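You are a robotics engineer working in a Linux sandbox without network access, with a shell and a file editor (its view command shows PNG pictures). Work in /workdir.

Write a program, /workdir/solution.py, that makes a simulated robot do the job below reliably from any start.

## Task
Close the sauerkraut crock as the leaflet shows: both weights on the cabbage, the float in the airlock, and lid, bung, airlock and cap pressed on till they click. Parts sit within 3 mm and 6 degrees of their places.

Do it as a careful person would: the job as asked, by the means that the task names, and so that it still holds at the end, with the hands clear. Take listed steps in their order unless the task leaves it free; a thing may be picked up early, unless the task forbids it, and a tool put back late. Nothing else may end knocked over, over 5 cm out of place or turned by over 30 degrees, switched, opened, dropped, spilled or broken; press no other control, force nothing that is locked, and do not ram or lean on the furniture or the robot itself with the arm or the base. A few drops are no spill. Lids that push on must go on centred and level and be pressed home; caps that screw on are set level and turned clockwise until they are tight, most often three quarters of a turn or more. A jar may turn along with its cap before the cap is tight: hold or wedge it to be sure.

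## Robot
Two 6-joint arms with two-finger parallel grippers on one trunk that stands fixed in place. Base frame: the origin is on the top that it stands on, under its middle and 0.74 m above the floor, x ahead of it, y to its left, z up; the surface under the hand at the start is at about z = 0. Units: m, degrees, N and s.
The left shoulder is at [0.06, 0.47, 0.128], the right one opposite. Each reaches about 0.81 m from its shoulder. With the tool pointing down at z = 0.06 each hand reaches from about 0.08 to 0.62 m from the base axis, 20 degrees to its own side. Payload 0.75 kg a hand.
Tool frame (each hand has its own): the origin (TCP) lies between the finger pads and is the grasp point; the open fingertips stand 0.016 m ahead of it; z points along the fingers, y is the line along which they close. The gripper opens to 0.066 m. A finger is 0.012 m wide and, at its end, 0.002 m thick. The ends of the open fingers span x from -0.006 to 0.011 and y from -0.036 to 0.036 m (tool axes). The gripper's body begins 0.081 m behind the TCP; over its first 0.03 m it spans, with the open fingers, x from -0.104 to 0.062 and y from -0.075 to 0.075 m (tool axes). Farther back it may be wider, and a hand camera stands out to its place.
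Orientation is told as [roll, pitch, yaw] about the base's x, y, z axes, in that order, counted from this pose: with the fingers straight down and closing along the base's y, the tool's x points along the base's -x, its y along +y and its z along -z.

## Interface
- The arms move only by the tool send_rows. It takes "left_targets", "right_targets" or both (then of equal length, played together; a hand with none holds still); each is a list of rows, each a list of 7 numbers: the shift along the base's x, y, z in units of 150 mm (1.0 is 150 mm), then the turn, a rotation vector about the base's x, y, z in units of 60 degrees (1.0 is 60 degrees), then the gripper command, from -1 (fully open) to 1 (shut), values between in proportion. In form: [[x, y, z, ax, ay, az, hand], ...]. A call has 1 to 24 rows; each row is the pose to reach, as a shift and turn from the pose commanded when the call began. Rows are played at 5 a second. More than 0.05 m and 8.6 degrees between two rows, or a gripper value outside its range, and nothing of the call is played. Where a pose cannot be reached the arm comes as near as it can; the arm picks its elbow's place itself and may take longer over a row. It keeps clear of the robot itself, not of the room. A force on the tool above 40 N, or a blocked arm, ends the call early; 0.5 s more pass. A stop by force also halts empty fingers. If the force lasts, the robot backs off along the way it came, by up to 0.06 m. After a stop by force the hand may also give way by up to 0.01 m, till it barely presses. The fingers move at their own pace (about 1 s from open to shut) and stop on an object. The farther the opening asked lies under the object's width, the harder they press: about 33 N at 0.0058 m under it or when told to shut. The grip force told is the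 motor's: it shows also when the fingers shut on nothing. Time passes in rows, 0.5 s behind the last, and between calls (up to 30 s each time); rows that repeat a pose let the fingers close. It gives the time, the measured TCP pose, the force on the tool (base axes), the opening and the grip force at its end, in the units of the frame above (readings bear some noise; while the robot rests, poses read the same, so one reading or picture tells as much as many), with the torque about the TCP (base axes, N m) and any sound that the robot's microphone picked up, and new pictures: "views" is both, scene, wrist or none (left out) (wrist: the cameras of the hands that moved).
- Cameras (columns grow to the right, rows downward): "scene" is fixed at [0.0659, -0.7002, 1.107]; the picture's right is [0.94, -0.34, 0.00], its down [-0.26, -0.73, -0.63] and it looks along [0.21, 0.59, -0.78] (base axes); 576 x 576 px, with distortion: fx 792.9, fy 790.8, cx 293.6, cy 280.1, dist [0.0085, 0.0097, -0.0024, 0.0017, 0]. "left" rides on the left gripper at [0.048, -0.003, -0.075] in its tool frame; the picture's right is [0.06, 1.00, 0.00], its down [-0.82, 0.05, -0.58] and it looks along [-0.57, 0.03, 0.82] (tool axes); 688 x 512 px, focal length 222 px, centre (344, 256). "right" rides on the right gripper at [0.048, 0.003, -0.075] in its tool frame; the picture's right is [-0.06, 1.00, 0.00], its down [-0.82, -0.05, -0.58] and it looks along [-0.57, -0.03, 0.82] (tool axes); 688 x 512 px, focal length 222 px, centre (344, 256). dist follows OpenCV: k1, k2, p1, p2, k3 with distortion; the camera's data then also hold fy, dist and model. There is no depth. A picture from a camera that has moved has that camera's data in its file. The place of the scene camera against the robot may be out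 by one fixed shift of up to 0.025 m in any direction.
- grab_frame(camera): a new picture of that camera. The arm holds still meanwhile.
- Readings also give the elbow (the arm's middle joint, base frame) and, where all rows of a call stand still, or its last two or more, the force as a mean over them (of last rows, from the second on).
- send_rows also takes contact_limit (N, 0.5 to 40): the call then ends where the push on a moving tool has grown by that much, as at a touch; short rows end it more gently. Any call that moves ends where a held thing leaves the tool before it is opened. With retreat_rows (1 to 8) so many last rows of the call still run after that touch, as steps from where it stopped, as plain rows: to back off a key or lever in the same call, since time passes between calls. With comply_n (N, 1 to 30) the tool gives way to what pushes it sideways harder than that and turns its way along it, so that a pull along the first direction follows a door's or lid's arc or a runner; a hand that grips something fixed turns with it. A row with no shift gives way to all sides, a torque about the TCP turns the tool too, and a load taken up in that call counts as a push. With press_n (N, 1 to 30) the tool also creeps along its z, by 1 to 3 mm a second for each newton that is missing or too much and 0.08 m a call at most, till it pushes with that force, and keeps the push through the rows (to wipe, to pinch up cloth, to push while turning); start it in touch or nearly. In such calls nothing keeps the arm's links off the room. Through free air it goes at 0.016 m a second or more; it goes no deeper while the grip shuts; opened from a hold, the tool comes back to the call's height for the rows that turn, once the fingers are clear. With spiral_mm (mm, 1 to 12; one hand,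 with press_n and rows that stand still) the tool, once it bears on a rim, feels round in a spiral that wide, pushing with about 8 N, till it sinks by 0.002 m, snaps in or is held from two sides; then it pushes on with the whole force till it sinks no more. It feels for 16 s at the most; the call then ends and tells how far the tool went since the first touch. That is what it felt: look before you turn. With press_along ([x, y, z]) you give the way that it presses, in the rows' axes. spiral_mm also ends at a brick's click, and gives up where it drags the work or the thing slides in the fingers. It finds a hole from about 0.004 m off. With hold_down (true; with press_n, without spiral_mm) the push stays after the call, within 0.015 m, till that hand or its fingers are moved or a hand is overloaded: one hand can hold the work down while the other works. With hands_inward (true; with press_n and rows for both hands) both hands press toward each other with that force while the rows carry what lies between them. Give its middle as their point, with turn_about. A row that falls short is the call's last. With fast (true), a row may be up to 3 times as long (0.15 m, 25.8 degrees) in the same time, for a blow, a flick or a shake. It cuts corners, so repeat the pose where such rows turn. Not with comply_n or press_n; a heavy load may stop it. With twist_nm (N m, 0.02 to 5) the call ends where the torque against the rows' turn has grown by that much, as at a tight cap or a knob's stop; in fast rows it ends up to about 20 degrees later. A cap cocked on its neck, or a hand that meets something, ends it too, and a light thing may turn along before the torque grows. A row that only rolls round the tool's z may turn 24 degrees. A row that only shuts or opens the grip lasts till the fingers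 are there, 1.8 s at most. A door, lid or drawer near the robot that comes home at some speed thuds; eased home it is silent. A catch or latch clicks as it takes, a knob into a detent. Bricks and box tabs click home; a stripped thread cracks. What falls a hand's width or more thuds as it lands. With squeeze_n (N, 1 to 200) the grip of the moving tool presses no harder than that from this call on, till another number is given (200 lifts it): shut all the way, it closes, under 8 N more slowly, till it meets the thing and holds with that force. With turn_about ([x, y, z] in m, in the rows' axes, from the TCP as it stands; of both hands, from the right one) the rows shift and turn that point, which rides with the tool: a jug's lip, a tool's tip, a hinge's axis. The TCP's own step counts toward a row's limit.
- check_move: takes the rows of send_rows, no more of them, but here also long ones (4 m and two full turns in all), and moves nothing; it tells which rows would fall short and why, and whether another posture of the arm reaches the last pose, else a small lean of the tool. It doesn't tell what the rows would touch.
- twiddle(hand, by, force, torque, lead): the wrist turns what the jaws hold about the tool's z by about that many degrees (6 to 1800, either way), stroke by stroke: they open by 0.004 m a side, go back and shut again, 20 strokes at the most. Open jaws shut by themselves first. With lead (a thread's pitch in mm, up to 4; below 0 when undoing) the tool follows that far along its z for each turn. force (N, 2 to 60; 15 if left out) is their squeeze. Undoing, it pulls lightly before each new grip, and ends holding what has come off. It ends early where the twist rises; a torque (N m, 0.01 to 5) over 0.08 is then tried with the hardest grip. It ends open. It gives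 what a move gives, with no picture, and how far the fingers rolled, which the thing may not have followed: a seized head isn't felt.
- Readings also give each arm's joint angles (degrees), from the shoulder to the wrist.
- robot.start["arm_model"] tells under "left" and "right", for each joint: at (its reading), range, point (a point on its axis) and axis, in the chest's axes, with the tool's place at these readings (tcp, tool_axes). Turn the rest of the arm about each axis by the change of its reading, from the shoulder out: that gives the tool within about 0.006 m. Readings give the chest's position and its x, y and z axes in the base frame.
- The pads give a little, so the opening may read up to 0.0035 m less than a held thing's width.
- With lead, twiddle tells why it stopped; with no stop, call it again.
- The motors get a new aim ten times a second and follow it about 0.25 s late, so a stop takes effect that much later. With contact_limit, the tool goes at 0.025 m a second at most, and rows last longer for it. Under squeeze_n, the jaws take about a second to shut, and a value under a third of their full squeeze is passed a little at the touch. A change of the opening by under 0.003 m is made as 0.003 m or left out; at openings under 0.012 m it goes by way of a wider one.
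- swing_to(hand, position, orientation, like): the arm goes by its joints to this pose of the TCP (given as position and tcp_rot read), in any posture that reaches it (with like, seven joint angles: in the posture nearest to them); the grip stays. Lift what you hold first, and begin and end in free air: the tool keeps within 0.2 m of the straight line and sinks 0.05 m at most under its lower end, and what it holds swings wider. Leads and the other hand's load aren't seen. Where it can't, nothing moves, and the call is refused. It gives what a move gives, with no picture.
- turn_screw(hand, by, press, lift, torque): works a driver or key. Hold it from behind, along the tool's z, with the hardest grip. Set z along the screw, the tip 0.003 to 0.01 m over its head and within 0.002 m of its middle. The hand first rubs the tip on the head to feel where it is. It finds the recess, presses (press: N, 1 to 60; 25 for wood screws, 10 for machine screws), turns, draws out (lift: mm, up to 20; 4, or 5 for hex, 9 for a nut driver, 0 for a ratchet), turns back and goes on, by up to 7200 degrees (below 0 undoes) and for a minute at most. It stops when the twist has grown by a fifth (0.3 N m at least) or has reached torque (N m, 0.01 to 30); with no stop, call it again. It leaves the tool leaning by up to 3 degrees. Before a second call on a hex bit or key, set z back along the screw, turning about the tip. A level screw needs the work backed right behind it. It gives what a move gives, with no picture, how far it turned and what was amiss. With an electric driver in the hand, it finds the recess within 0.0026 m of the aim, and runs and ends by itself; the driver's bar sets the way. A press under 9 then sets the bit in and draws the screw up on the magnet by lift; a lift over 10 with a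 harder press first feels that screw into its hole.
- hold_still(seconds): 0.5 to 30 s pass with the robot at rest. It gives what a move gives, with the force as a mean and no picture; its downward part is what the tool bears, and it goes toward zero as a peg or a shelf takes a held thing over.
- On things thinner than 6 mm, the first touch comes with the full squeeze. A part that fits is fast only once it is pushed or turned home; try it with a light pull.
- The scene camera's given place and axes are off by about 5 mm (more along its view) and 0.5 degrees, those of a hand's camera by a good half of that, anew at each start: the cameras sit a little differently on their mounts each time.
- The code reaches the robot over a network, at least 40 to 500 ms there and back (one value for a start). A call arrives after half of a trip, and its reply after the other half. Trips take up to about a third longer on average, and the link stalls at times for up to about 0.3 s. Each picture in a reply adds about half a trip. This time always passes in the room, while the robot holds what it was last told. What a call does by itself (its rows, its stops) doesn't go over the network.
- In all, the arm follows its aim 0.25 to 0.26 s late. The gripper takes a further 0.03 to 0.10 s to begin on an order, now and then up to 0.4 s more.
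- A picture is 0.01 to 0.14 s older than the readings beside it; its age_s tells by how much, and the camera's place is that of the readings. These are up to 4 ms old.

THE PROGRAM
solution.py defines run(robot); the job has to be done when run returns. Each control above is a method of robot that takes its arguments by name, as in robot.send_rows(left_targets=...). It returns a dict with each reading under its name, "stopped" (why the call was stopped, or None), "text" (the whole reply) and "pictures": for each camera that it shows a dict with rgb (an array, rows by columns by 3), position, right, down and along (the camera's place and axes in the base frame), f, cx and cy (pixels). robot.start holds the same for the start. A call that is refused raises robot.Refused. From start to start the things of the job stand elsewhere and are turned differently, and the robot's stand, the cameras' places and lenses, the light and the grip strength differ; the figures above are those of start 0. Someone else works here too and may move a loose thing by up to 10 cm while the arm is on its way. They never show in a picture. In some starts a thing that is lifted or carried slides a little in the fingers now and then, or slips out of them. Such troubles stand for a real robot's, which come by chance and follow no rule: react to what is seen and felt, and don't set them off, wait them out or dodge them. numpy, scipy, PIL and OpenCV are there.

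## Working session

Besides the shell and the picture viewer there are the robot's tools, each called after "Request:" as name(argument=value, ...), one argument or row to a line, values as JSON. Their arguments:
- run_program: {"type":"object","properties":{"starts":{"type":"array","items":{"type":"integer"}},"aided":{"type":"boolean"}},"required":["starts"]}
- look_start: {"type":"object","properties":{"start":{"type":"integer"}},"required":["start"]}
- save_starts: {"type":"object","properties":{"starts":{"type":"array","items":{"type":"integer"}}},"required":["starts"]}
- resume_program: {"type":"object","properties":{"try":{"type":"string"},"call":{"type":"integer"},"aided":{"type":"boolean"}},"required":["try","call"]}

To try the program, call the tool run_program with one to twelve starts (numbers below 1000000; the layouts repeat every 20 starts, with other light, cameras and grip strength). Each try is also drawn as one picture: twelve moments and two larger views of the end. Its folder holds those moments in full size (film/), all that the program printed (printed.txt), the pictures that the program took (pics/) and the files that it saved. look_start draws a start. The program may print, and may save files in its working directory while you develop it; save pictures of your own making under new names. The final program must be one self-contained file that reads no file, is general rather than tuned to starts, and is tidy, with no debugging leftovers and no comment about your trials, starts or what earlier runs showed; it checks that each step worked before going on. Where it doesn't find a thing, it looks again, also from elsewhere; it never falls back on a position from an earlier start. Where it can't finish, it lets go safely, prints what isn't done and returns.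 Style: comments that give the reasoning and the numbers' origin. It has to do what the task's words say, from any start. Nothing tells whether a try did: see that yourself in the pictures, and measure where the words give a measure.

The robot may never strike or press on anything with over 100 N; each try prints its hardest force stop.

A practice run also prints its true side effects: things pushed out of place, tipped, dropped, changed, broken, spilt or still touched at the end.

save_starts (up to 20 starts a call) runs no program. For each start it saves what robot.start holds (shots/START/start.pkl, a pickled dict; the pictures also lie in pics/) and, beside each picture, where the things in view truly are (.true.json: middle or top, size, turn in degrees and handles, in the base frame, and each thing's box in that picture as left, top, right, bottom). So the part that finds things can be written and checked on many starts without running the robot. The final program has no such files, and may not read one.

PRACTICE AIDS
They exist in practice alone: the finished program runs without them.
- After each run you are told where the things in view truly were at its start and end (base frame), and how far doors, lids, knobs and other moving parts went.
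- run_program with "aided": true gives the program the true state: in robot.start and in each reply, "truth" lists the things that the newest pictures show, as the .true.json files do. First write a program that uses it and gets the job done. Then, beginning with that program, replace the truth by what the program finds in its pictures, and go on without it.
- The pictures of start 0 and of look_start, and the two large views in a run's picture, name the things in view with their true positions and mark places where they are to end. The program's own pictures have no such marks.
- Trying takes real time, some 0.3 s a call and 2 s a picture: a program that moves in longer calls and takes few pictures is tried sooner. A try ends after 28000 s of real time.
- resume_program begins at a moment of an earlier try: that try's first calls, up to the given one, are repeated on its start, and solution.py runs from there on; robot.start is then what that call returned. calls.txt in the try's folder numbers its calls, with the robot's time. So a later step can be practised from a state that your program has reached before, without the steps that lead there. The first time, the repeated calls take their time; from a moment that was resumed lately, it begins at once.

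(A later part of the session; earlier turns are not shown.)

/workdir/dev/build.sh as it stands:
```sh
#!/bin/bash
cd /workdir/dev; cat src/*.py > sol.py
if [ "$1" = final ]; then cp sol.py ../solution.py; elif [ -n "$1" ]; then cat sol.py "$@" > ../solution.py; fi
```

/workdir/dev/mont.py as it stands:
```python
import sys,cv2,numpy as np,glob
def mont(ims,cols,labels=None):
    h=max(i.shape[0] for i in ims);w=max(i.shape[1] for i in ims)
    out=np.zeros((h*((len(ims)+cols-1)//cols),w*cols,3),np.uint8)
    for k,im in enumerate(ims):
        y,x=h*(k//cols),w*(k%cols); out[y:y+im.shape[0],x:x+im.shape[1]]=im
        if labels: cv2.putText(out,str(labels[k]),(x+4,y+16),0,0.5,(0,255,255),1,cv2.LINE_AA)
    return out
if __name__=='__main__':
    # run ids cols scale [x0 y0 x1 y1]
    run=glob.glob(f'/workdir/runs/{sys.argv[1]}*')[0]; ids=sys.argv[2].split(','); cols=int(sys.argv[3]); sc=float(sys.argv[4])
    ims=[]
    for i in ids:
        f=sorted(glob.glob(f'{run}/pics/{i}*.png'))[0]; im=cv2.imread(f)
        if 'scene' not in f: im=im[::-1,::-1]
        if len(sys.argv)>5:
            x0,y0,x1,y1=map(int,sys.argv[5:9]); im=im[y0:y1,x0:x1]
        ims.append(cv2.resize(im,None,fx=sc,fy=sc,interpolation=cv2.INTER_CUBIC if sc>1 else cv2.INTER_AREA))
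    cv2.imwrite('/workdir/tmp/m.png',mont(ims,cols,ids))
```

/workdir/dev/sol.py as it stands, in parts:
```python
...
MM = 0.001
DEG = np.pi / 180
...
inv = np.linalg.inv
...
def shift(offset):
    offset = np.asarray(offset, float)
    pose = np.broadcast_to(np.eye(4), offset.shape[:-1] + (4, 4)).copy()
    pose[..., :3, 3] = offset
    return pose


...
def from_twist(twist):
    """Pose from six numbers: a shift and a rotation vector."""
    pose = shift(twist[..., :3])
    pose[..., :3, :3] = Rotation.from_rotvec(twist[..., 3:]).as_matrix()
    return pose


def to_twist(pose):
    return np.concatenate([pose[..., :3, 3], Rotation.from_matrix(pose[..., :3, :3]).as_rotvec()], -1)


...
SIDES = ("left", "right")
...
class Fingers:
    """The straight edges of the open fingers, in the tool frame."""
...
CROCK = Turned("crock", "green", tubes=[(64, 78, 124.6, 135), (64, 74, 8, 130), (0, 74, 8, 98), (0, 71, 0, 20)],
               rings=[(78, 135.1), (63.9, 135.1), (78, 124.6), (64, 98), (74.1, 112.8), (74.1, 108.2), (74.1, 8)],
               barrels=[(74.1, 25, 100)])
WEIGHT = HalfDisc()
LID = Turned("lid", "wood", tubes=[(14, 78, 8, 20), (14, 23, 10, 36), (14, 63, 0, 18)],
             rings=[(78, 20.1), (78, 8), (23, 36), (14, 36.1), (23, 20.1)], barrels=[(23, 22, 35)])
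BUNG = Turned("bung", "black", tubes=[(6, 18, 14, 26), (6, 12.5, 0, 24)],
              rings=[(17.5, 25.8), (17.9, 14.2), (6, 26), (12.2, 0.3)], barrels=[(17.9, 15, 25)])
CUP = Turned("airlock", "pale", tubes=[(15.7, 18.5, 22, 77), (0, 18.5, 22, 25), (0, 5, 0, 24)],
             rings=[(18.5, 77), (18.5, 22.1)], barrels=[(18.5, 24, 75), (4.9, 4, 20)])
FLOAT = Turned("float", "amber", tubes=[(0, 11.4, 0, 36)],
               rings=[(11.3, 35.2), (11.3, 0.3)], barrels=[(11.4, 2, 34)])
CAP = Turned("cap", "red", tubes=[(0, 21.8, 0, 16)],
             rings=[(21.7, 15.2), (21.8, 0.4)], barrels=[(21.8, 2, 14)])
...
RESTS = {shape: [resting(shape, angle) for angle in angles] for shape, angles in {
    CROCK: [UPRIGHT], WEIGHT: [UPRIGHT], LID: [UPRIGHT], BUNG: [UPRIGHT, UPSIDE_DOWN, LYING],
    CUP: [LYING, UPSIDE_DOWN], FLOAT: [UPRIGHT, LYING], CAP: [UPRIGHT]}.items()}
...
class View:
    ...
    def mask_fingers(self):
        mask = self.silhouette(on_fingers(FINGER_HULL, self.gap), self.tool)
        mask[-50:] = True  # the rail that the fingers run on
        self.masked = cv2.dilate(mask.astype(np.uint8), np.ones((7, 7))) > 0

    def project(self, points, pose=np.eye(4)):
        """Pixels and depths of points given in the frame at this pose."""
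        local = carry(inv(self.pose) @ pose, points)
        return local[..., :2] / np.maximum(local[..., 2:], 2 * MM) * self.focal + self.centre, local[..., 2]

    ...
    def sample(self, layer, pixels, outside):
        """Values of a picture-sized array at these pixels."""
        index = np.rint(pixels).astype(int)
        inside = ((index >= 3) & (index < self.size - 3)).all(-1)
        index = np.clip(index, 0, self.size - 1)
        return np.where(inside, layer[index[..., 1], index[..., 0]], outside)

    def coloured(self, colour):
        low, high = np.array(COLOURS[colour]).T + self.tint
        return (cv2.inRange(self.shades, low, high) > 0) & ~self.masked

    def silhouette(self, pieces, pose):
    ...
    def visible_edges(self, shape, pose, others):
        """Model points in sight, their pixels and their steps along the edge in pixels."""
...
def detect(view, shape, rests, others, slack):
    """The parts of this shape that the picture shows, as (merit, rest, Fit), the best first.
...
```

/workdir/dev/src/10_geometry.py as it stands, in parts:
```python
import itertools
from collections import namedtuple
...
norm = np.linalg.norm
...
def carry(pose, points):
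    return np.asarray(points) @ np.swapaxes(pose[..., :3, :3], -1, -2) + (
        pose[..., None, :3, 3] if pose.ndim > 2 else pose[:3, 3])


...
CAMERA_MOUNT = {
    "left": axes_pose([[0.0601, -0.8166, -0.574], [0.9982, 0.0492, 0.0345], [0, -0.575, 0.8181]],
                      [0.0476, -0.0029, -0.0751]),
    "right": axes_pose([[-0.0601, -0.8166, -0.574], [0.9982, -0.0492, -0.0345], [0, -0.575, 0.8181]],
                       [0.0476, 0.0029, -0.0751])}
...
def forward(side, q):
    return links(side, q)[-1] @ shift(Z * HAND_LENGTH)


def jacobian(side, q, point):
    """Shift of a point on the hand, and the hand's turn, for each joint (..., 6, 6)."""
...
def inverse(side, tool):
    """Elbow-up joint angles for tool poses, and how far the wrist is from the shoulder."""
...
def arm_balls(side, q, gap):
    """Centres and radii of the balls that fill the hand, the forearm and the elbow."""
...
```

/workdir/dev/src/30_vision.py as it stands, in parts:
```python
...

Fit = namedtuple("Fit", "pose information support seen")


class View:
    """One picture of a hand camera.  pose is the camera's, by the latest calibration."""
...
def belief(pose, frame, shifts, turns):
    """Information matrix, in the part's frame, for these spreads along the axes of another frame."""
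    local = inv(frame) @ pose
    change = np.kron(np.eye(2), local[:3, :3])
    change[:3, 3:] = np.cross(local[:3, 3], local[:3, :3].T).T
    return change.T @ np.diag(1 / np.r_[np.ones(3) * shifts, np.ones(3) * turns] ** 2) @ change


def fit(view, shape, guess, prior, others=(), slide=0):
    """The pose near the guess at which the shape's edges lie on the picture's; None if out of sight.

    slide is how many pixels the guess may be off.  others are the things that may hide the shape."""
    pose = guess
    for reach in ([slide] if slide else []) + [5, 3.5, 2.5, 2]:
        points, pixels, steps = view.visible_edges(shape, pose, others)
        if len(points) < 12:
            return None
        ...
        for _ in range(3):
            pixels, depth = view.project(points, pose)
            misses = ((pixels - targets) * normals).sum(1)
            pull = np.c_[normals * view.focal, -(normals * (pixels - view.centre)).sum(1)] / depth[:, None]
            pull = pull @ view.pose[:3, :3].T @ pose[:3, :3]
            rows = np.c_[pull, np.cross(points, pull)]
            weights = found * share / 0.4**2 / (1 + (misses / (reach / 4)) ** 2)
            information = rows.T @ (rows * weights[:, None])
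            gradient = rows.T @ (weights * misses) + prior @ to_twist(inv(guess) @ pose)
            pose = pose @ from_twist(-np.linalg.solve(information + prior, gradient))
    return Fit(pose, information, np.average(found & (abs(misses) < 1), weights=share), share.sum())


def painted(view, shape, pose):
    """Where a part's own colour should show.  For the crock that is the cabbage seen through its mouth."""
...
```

```bash
cd /workdir/dev; python3 - <<'E'
import json,pickle
for s in (0,4,8,17):
    d=pickle.load(open(f'../shots/{s}/start.pkl','rb'))
    print(s,d['left_tcp_rot'],d['right_tcp_rot'],d['left_position'],d['right_position'])
T=json.load(open('../shots/0/pics/000_scene.true.json'))['things']
for t in T[:10]: print({k:v for k,v in t.items() if k!='box'})
import numpy as np
for s in range(20):
    d=pickle.load(open(f'../shots/{s}/start.pkl','rb'));print(s,np.round(d['left_position'],2),np.round(d['right_position'],2),end=' | ' if s%2==0 else '\n')
E
ls ../runs/004_start4/pics | sed -n '1,100p' | tr '\n' ' ' | cut -c1-600
```

```text
0 [0.5, 1.0, -0.2] [-1.2, 0.7, 0.4] [0.3531, 0.3372, 0.2606] [0.286, -0.0323, 0.2574]
4 [1.0, 0.8, -0.3] [-0.9, 0.7, 0.3] [0.335, 0.1122, 0.2584] [0.2937, -0.196, 0.2599]
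8 [0.8, 0.7, -0.3] [-1.1, 0.8, 0.5] [0.2947, 0.1957, 0.2603] [0.3451, -0.0687, 0.2575]
17 [0.9, 0.8, -0.3] [-1.0, 0.8, 0.4] [0.3124, 0.1669, 0.2595] [0.3377, -0.101, 0.2584]
{'name': 'sauerkraut crock', 'centre': [0.341, 0.085, 0.068], 'size': [0.156, 0.156, 0.135], 'yaw': 61.0, 'tilt': 0, 'foot_top_z': [0.0, 0.135]}
{'name': 'crock weight', 'centre': [0.341, 0.34, 0.016], 'size': [0.123, 0.06, 0.031], 'yaw': 21.0, 'tilt': 0, 'foot_top_z': [0.0, 0.031]}
{'name': 'crock weight', 'centre': [0.481, 0.448, 0.016], 'size': [0.123, 0.06, 0.031], 'yaw': -11.0, 'tilt': 0, 'foot_top_z': [0.0, 0.031]}
{'name': 'airlock float', 'centre': [0.205, 0.469, 0.018], 'size': [0.023, 0.023, 0.036], 'yaw': -35.0, 'tilt': 0, 'foot_top_z': [0.0, 0.036]}
{'name': 'crock lid', 'centre': [0.29, -0.219, 0.018], 'size': [0.156, 0.156, 0.036], 'yaw': 116.0, 'tilt': 0, 'foot_top_z': [0.0, 0.036]}
{'name': 'rubber bung', 'centre': [0.361, 0.486, 0.013], 'size': [0.036, 0.036, 0.026], 'yaw': -116.0, 'tilt': 0, 'foot_top_z': [0.0, 0.026]}
{'name': 'airlock cup', 'centre': [0.5, 0.171, 0.019], 'size': [0.037, 0.037, 0.077], 'yaw': 73.0, 'tilt': 90, 'foot_top_z': [0.0, 0.037]}
{'name': 'airlock cap', 'centre': [0.568, -0.052, 0.008], 'size': [0.044, 0.044, 0.016], 'yaw': -35.0, 'tilt': 0, 'foot_top_z': [0.0, 0.016]}
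{'name': 'leaflet', 'centre': [0.69, 0.277, 0.133], 'size': [0.42, 0.193, 0.265], 'yaw': -84.0, 'tilt': 0, 'foot_top_z': [0.0, 0.265]}
0 [0.35 0.34 0.26] [ 0.29 -0.03  0.26] | 1 [0.34 0.08 0.26] [ 0.32 -0.14  0.26]
2 [0.28 0.07 0.28] [ 0.32 -0.16  0.26] | 3 [0.3  0.19 0.29] [ 0.32 -0.14  0.26]
4 [0.34 0.11 0.26] [ 0.29 -0.2   0.26] | 5 [0.33 0.14 0.26] [ 0.31 -0.16  0.26]
6 [0.33 0.14 0.26] [ 0.32 -0.16  0.26] | 7 [0.29 0.04 0.26] [ 0.3  -0.18  0.29]
8 [0.29 0.2  0.26] [ 0.35 -0.07  0.26] | 9 [0.31 0.18 0.26] [ 0.34 -0.09  0.26]
10 [0.31 0.17 0.26] [ 0.28 -0.06  0.29] | 11 [0.35 0.07 0.26] [ 0.31 -0.18  0.26]
12 [0.34 0.08 0.26] [ 0.31 -0.17  0.3 ] | 13 [0.3  0.47 0.32] [ 0.26 -0.39  0.37]
14 [0.3  0.47 0.31] [ 0.35 -0.39  0.32] | 15 [0.31 0.17 0.26] [ 0.35 -0.07  0.26]
16 [0.29 0.04 0.26] [ 0.29 -0.2   0.3 ] | 17 [0.31 0.17 0.26] [ 0.34 -0.1   0.26]
18 [0.33 0.26 0.29] [ 0.34 -0.09  0.26] | 19 [0.35 0.07 0.26] [ 0.34 -0.24  0.26]
000_left.json 000_left.png 000_right.json 000_right.png 000_scene.json 000_scene.png 003_scene.json 003_scene.png 006_left.json 006_left.png 007_right.json 007_right.png 011_left.json 011_left.png 012_right.json 012_right.png 016_left.json 016_left.png 017_right.json 017_right.png 021_left.json 021_left.png 022_right.json 022_right.png 026_left.json 026_left.png 027_right.json 027_right.png 031_left.json 031_left.png 032_right.json 032_right.png 036_left.json 036_left.png 037_right.json 037_right.png 042_right.json 042_right.png 043_scene.json 043_scene.png 046_right.json 046_right.png 047_sce
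```

```bash
cd /workdir/dev; python3 - <<'E'
import re
s=open('src/30_vision.py').read()
s=s.replace('''Fit = namedtuple("Fit", "pose information support seen")
''','''# pose is the best guess; unbiased is what the picture alone says, as sure as its
# information matrix; support is the share of the edge points in sight (seen) that fit.
Fit = namedtuple("Fit", "pose unbiased information support seen")
''')
s=s.replace('''            gradient = rows.T @ (weights * misses) + prior @ to_twist(inv(guess) @ pose)
            pose = pose @ from_twist(-np.linalg.solve(information + prior, gradient))
    return Fit(pose, information, np.average(found & (abs(misses) < 1), weights=share), share.sum())
''','''            gradient = rows.T @ (weights * misses)
            unbiased = pose @ from_twist(-np.linalg.solve(information + VAGUE, gradient))
            pose = pose @ from_twist(-np.linalg.solve(information + prior,
                                                      gradient + prior @ to_twist(inv(guess) @ pose)))
    return Fit(pose, unbiased, information, np.average(found & (abs(misses) < 1), weights=share), share.sum())
''')
s=s.replace('''def fit(view, shape''','''VAGUE = belief(np.eye(4), np.eye(4), 0.02, 10 * DEG)


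def fit(view, shape''')
open('src/30_vision.py','w').write(s)
E
cat > t1.py <<'E'
from sol import *
import pickle,json,time
np.set_printoptions(precision=2,suppress=True,linewidth=200)
A=[];t=time.time()
for s in range(20):
    d=pickle.load(open(f'../shots/{s}/start.pkl','rb'))
    for side in SIDES:
        v=View(side,d['pictures'][side],d[side+'_finger_gap'])
        G=[v.tool@shift(np.array(o)*4*MM) for o in itertools.product((-1,0,1),repeat=3)]
        R=[fit(v,Fingers(v.gap),g,belief(g,g,4*MM,.3*DEG),None,slide=8) for g in G]
        r=max(R,key=lambda r:r.support)
        m=to_twist(inv(r.pose)@v.tool);A.append(np.r_[m[:3]*1e3,m[3:]/DEG,r.support])
        print(s,side,A[-1],sum(q.support>.9 for q in R)) if s in(4,13,5,6,9,15,17) or r.support<.85 else 0
print(np.mean(A,0),np.std(A,0),time.time()-t)
E
./build.sh; python3 t1.py
```

```text
4 left [ 0.75  1.19  2.18 -0.2   0.02 -0.02  1.  ] 7
4 right [-0.5  -2.9  -1.93  0.27 -0.1  -0.06  1.  ] 10
5 left [-0.9  -2.07  1.91 -0.32 -0.07 -0.22  1.  ] 10
5 right [ 4.11  1.47 -5.78 -0.03 -0.11  0.12  1.  ] 6
6 left [-2.49  0.11  6.58 -0.63 -0.07  0.15  0.97] 3
6 right [-0.52 -1.55  1.59  0.38 -0.2   0.21  1.  ] 9
9 left [-0.55 -3.19  1.14 -0.33 -0.   -0.16  1.  ] 9
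9 right [ 1.21  0.33 -5.9   0.42  0.09 -0.16  1.  ] 4
13 left [-0.69  0.93  4.4  -0.19 -0.08  0.01  1.  ] 6
13 right [-2.03  0.61  2.02 -0.05 -0.12  0.18  1.  ] 9
15 left [-0.62 -2.39 -1.58 -0.21  0.31 -0.09  1.  ] 9
15 right [-3.11 -3.09  8.78 -0.04  0.2   0.14  1.  ] 1
17 left [ 1.77 -0.99 -6.63 -0.14 -0.03  0.03  1.  ] 4
17 right [-3.87 -2.06  3.93  0.2  -0.07  0.34  1.  ] 4
[ 0.21 -0.87  0.63 -0.03 -0.   -0.03  1.  ] [2.13 2.08 3.29 0.26 0.14 0.25 0.01] 7.165836572647095
```

```bash
cd /workdir/dev; cat > src/40_world.py <<'E'


# ---------------------------------------------------------------------------
# What is known of the room.  The readings are off by degrees, mostly through
# fixed zero errors of the joints, so these errors and the parts' places are
# solved for together, from all sightings at once.
# ---------------------------------------------------------------------------
# Spreads of an arm's unknowns: six joint zeros, the camera's seat, the shoulder's place.
ARM_SPREAD = np.r_[np.array([0.6, 0.6, 0.6, 3, 3, 3]) * DEG, [1.5 * MM] * 3, [0.4 * DEG] * 3, [2 * MM] * 3]
UNKNOWNS = {"left": np.arange(15), "right": np.arange(15, 30)}
# What that model leaves unexplained in a sighting.
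SIGHTING_FLOOR = np.diag(np.repeat([0.3 * MM, 0.1 * DEG], 3) ** 2)
# How far a part may be from where it was found or put: (shifts, turns) along the base's axes.
FOUND = ((0.03, 0.03, 0.3 * MM), (0.2 * DEG, 0.2 * DEG, 20 * DEG))
NUDGED = ((4 * MM, 4 * MM, 0.3 * MM), (0.2 * DEG, 0.2 * DEG, 5 * DEG))
STACKED = ((2 * MM, 2 * MM, 4 * MM), (3 * DEG, 3 * DEG, 4 * DEG))
# Share of a model's edge points that have to lie on edges of the picture.
GOOD_SUPPORT = 0.6
CELL = 0.01
TABLE = np.stack(np.meshgrid(np.arange(-0.1, 0.9, CELL), np.arange(-0.75, 0.75, CELL), [0.0], indexing="ij"), -1)[:, :, 0]


class Part:
    """A thing of the job, with the sightings of it since it last moved."""

    def __init__(self, shape, pose, spread):
        self.shape = shape
        self.restart(pose, spread)

    def restart(self, pose, spread):
        self.pose = self.anchor = pose
        self.prior = belief(pose, shift(self.middle), *spread)
        self.sightings = []

    @property
    def middle(self):
        return carry(self.pose, self.shape.middle)


class World:
    def __init__(self):
        self.parts = []
        self.past = []  # earlier places of parts, whose sightings still calibrate the arms
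        self.errors = np.zeros(30)
        self.covariance = np.diag(np.tile(ARM_SPREAD, 2) ** 2)
        self.seat = dict(CAMERA_MOUNT)  # each camera against its own fingers
        self.seat_support = dict.fromkeys(SIDES, 0.0)
        self.tints = {side: [] for side in SIDES}
        self.bare = np.zeros(TABLE.shape[:2], bool)
        self.watched = self.bare.copy()
        self.room = np.ones(self.bare.shape)

    def flange(self, side, q):
        errors = self.errors[UNKNOWNS[side]]
        return shift(errors[12:]) @ forward(side, q + errors[:6])

    def camera(self, side, q):
        return self.flange(side, q) @ from_twist(self.errors[UNKNOWNS[side]][6:12]) @ self.seat[side]

    def tool(self, side, q):
        """Where the fingers' frame truly is at these readings."""
        return self.camera(side, q) @ inv(self.seat[side])

    def joints(self, side, tool):
        """The readings at which the fingers' frame is at these poses, and the arm's span there."""
        errors = self.errors[UNKNOWNS[side]]
        q, span = inverse(side, shift(-errors[12:]) @ tool @ inv(from_twist(errors[6:12])))
        return q - errors[:6], span

    def balls(self, side, q, gap):
        return arm_balls(side, q + self.errors[UNKNOWNS[side]][:6], gap)

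    def levers(self, side, q, pose):
        """How each of the arm's unknowns moves what it sees at this pose, in that pose's axes."""
        point, flange = pose[..., :3, 3], self.flange(side, q)
        axes = flange[..., :3, :3]
        swung = np.cross(axes, (point - flange[..., :3, 3])[..., None], axis=-2)
        joints = jacobian(side, q + self.errors[UNKNOWNS[side]][:6], point)
        shifts = np.concatenate([joints[..., :3, :], axes, swung, np.eye(3) + 0 * axes], -1)
        turns = np.concatenate([joints[..., 3:, :], 0 * axes, axes, 0 * axes], -1)
        back = np.swapaxes(pose[..., :3, :3], -1, -2)
        return np.concatenate([back @ shifts, back @ turns], -2)

    def solve(self):
        """Least squares over all sightings, with less and less weight on those that disagree."""
        parts = self.parts + self.past
        own = 30 + np.arange(6 * len(parts)).reshape(-1, 6)
        for tolerance in (1e5, 1e3, 100, 25, 25):
            normal = np.zeros((30 + own.size,) * 2)
            gradient = np.r_[self.errors / np.tile(ARM_SPREAD, 2) ** 2, np.zeros(own.size)]
            normal[:30, :30] = np.diag(np.tile(ARM_SPREAD, 2) ** -2)
            for part, index in zip(parts, own):
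                normal[np.ix_(index, index)] = part.prior
                gradient[index] = part.prior @ to_twist(inv(part.anchor) @ part.pose)
            for side in SIDES:
                records = [(index, part.pose, *sighting[1:]) for part, index in zip(parts, own)
                           for sighting in part.sightings if sighting[0] == side]
                if not records:
                    continue
                index, pose, q, seen, weight = map(np.array, zip(*records))
                miss = to_twist(inv(pose) @ self.camera(side, q) @ seen)
                weight = weight / (1 + np.einsum("ni,nij,nj->n", miss, weight, miss) / tolerance)[:, None, None]
                rows = np.zeros((len(miss), 6, len(gradient)))
                rows[:, :, UNKNOWNS[side]] = self.levers(side, q, pose)
                rows[np.arange(len(miss))[:, None], np.arange(6), index] = -1
                weighted = (weight @ rows).reshape(-1, len(gradient))
                normal += rows.reshape(weighted.shape).T @ weighted
                gradient += weighted.T @ miss.ravel()
            self.covariance = inv(normal)
            step = -self.covariance @ gradient
            self.errors += step[:30]
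            for part, index in zip(parts, own):
                part.pose = part.pose @ from_twist(step[index])

    def doubt(self, side, q, part):
        """Covariance of where the part should appear to this camera, in the part's axes."""
        index = np.r_[UNKNOWNS[side], 30 + 6 * self.parts.index(part) + np.arange(6)]
        rows = np.c_[self.levers(side, q, part.pose), -np.eye(6)]
        return rows @ self.covariance[np.ix_(index, index)] @ rows.T

    def add(self, shape, pose):
        self.parts.append(Part(shape, pose, FOUND))
        self.solve()
        return self.parts[-1]

    def move(self, part, pose, spread):
        if len(part.sightings) > 1:
            self.past.append(copy.copy(part))
        part.restart(pose, spread)
        self.solve()

    def record(self, view, part, result):
        weight = np.linalg.solve(np.eye(6) + result.information @ SIGHTING_FLOOR, result.information)
        part.sightings.append((view.side, view.q, inv(view.pose) @ result.unbiased, weight))

    def aim(self, view):
        view.pose, view.tool = self.camera(view.side, view.q), self.tool(view.side, view.q)
        if self.tints[view.side]:
            view.tint = np.median(self.tints[view.side], axis=0)

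    def find_fingers(self, view):
        """Seat the camera against the open fingers; it may be off by up to 9 mm, most along its view."""
        self.aim(view)
        guesses = view.pose @ inv(CAMERA_MOUNT[view.side]) @ shift(
            np.array(list(itertools.product((-4, 0, 4), (-4, 0, 4), (-7, -2, 2, 7)))) * MM)
        results = [fit(view, Fingers(view.gap), guess, belief(guess, guess, 4 * MM, 0.3 * DEG), None, slide=8)
                   for guess in guesses]
        best = max(filter(None, results), key=lambda result: result.support, default=None)
        if best and best.support > max(0.8, self.seat_support[view.side]):
            self.seat[view.side], self.seat_support[view.side] = inv(best.pose) @ view.pose, best.support
        self.aim(view)

    def learn_tint(self, view):
        """The table's colour: the commonest one in the space that the arms work in."""
        pixels, depth = view.project(TABLE[20:65, 25:125].reshape(-1, 3))
        pixels = pixels[(depth > 0) & ~view.sample(view.masked, pixels, True)]
        shades = view.shades[tuple(np.rint(pixels).astype(int).T[::-1])]
        if len(shades) > 300:
            tint = np.median(shades, axis=0)
            for _ in range(4):
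                tint = np.average(shades, 0, np.exp(-norm((shades - tint) / [0.03, 0.05, 0.4], axis=1) ** 2) + 1e-9)
            self.tints[view.side].append(tint)

    def things(self, view, but=None):
        """All that may hide a part in this view, as (shape, pose)."""
        return [(part.shape, part.pose) for part in self.parts if part is not but]

    def track(self, view, part):
        """Fit a part where it is believed to be."""
        doubt = self.doubt(view.side, view.q, part) + 6 * SIGHTING_FLOOR
        slide = 2.5 * np.sqrt(np.linalg.eigvalsh(doubt[:3, :3])[-1]) * view.focal / norm(part.middle - view.pose[:3, 3])
        return fit(view, part.shape, part.pose, inv(doubt), self.things(view, but=part), np.clip(slide, 3, 25))

    def map_table(self, view):
        """Note which cells show bare table.  room is the distance to the nearest that never did."""
        pixels, depth = view.project(TABLE)
        covered = view.masked.copy()
        for shape, pose in self.things(view):
            covered |= view.silhouette(shape.pieces, pose)
        covered = cv2.dilate(covered.astype(np.uint8), np.ones((9, 9))) > 0
        # Closing the mask takes out the grain and the joints between the planks.
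        table = cv2.morphologyEx(view.coloured("table").astype(np.uint8), cv2.MORPH_CLOSE, np.ones((5, 5)))
        table = cv2.morphologyEx(table, cv2.MORPH_OPEN, np.ones((9, 9))) > 0
        watched = (depth > 0.05) & ~view.sample(covered, pixels, True)
        self.watched |= watched
        self.bare |= watched & view.sample(table, pixels, False)
        taken = ndimage.binary_opening(self.watched & ~self.bare, np.ones((2, 2)))
        if taken.any():
            self.room = (ndimage.distance_transform_edt(~taken) - ndimage.distance_transform_edt(taken)) * CELL

    def room_at(self, points):
        index = np.moveaxis((points - TABLE[0, 0])[..., :2] / CELL, -1, 0)
        return ndimage.map_coordinates(self.room, index, order=1, mode="nearest")
E
sed -i 's/^import itertools/import copy\nimport itertools/' src/10_geometry.py
cat > tl.py <<'E'
from sol import *
import sol,pickle,json,time,eng,glob,sys
from mont import mont
np.set_printoptions(precision=2,suppress=True,linewidth=200)
NM={CROCK:'sauerkraut crock',WEIGHT:'crock weight',LID:'crock lid',BUNG:'rubber bung',CUP:'airlock cup',FLOAT:'airlock float',CAP:'airlock cap'}
def centre(shape,pose): return carry(pose,[0,.0315,.0153]) if shape is WEIGHT else carry(pose,shape.middle)
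def terr(shape,pose,truth):
    c=centre(shape,pose);T=[np.array(t['centre']) for t in truth if t['name']==NM[shape]]
    return min((c-t for t in T),key=norm)*1e3 if T else np.full(3,np.nan)
def draw(view,things,scale=1,others=()):
    im=cv2.resize(view.rgb[...,::-1],None,fx=scale,fy=scale,interpolation=cv2.INTER_CUBIC)
    for sh,p in things:
        _,px,_=view.visible_edges(sh,p,[t for t in things if t[1] is not p])
        for x,y in (px+.5)*scale-.5: cv2.circle(im,(int(round(x)),int(round(y))),0 if scale<2 else 1,(255,0,255),-1)
    return np.ascontiguousarray(im[::-1,::-1])
E
cat > t2.py <<'E'
from tl import *
st={sh:[] for sh in NM};t0=time.time()
for s in range(20):
    d=pickle.load(open(f'../shots/{s}/start.pkl','rb'));truth=json.load(open(f'../shots/{s}/pics/000_scene.true.json'))['things']
    w=World();line=f'{s} '
    for side in SIDES:
        truth+=json.load(open(f'../shots/{s}/pics/000_{side}.true.json'))['things']
        v=View(side,d['pictures'][side],d[side+'_finger_gap']);w.find_fingers(v);v.mask_fingers();w.learn_tint(v);w.aim(v)
        line+=f'| {v.tint} '
        for sh in NM:
            for m,rest,r in detect(v,sh,RESTS[sh][:1],[],(.012,3*DEG)):
                e=norm(terr(sh,r.pose,truth));line+=f'{sh.name[:3]}{"" if e<45 else "!!"}:{r.support:.2f}/{m-r.support:.2f} '
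    print(line)
print(time.time()-t0)
E
./build.sh; python3 t2.py
```

```text
0 | [0.07 0.2  5.01] wei:0.98/0.91 wei:0.98/0.91 bun:0.74/0.91 | [0.07 0.22 4.82] wei:0.99/0.95 cap:0.99/0.85 
1 | [0.08 0.22 4.96] cro:0.98/0.92 wei:0.88/0.92 bun:0.96/0.90 air:0.70/0.73 flo:0.98/0.67 cap:0.99/0.81 | [0.12 0.24 4.79] cro:0.89/0.99 wei:0.92/0.93 
2 | [0.13 0.28 4.71] wei:0.82/0.82 wei:0.79/0.86 bun:0.87/0.86 air:0.88/0.80 flo:1.00/0.71 | [0.07 0.25 4.93] lid:0.60/0.96 bun:0.93/0.86 air:0.81/0.78 air!!:0.52/0.69 cap:1.00/0.85 
3 | [0.07 0.21 4.96] wei:0.98/0.94 wei:0.94/0.93 bun:0.95/0.85 air:0.90/0.89 | [0.06 0.18 5.03] wei:0.69/0.86 bun:0.95/0.85 air:0.93/0.78 flo:1.00/0.73 cap:0.99/0.85 
4 | [0.13 0.29 4.85] wei:0.98/0.96 wei:1.00/0.94 air:0.79/0.89 flo:0.98/0.75 | [0.17 0.3  4.82] air:0.63/0.65 
5 | [0.14 0.27 4.68] wei:0.92/0.95 bun:0.91/0.87 air:0.76/0.70 flo:0.98/0.83 cap:0.99/0.85 | [0.17 0.3  4.75] wei:0.65/0.84 air:0.86/0.93 flo:1.00/0.85 cap:0.99/0.88 
6 | [0.11 0.24 4.69] wei:0.84/0.94 wei:0.64/0.76 bun:0.91/0.83 air:0.71/0.93 flo:0.99/0.79 | [0.01 0.18 4.85] wei:0.61/0.85 bun:0.94/0.90 air:0.82/0.88 air!!:0.59/0.74 cap:0.98/0.89 
7 | [0.21 0.32 5.03] wei:0.93/0.95 bun:0.90/0.89 flo:1.00/0.78 cap:0.98/0.86 | [0.16 0.3  5.05] bun:0.89/0.92 air:0.83/0.91 air!!:0.73/0.76 cap:0.97/0.89 
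8 | [0.11 0.25 4.86] wei:0.61/0.66 bun:0.99/0.85 flo:1.00/0.84 | [0.08 0.22 4.83] wei:0.63/0.70 lid:0.76/0.99 bun:0.98/0.88 air:0.83/0.81 
9 | [0.14 0.2  4.87] wei:0.98/0.92 bun:0.98/0.91 flo:1.00/0.79 | [0.1  0.19 4.9 ] wei!!:0.52/0.63 bun:0.61/0.76 air:0.89/0.92 
10 | [0.11 0.23 4.81] cro:0.95/0.87 wei:0.98/0.93 bun:0.96/0.89 air:0.78/0.84 | [0.09 0.22 4.91] wei:0.92/0.93 lid:0.80/0.97 air:0.84/0.82 cap:1.00/0.83 
11 | [0.18 0.32 4.7 ] wei:0.97/0.95 wei:0.97/0.94 bun:0.91/0.92 air!!:0.95/0.90 flo:0.99/0.75 cap:0.94/0.82 | [0.17 0.29 4.83] air:0.75/0.87 cap:0.99/0.89 
12 | [0.18 0.3  4.76] wei:1.00/0.94 wei:0.86/0.93 air:0.88/0.68 flo:0.98/0.83 | [0.12 0.25 4.89] lid:0.61/0.90 air:0.68/0.86 flo:0.99/0.77 cap:0.97/0.84 
13 | [0.14 0.27 4.9 ] wei:0.95/0.94 bun:0.91/0.75 air!!:0.70/0.67 | [0.17 0.29 4.89] lid:0.99/0.97 cap:1.00/0.84 
14 | [0.15 0.26 4.91] wei:0.97/0.93 bun:0.95/0.81 | [0.16 0.24 4.88] wei:0.95/0.92 wei:0.71/0.86 lid:0.90/0.98 
15 | [0.14 0.22 4.77] wei:1.00/0.93 wei:0.96/0.93 flo:0.99/0.68 | [0.16 0.23 4.84] cap:0.99/0.91 
16 | [0.12 0.23 4.96] wei:0.99/0.93 wei:0.96/0.93 bun:0.92/0.85 flo:1.00/0.79 | [0.07 0.2  4.99] lid:0.93/0.98 air:0.75/0.94 flo:1.00/0.77 cap:0.96/0.86 
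17 | [0.13 0.24 4.98] wei:0.94/0.96 wei:0.53/0.81 bun:0.92/0.89 air:0.89/0.92 air!!:0.58/0.66 flo:0.96/0.80 | [0.16 0.28 4.8 ] cro:0.83/0.92 lid:0.50/0.89 air:0.90/0.94 flo:0.97/0.84 cap:0.97/0.88 
18 | [0.18 0.31 4.7 ] wei:0.92/0.92 bun:0.96/0.89 flo:0.98/0.78 | [0.15 0.27 4.92] lid:0.99/0.98 air:0.87/0.82 cap:0.99/0.88 
19 | [0.12 0.3  4.72] wei:0.99/0.94 wei:0.96/0.95 flo:0.95/0.74 | [-0.46 -0.03  4.85] air:0.83/0.95 air!!:0.68/0.83 cap:0.97/0.84 
22.63482975959778
```

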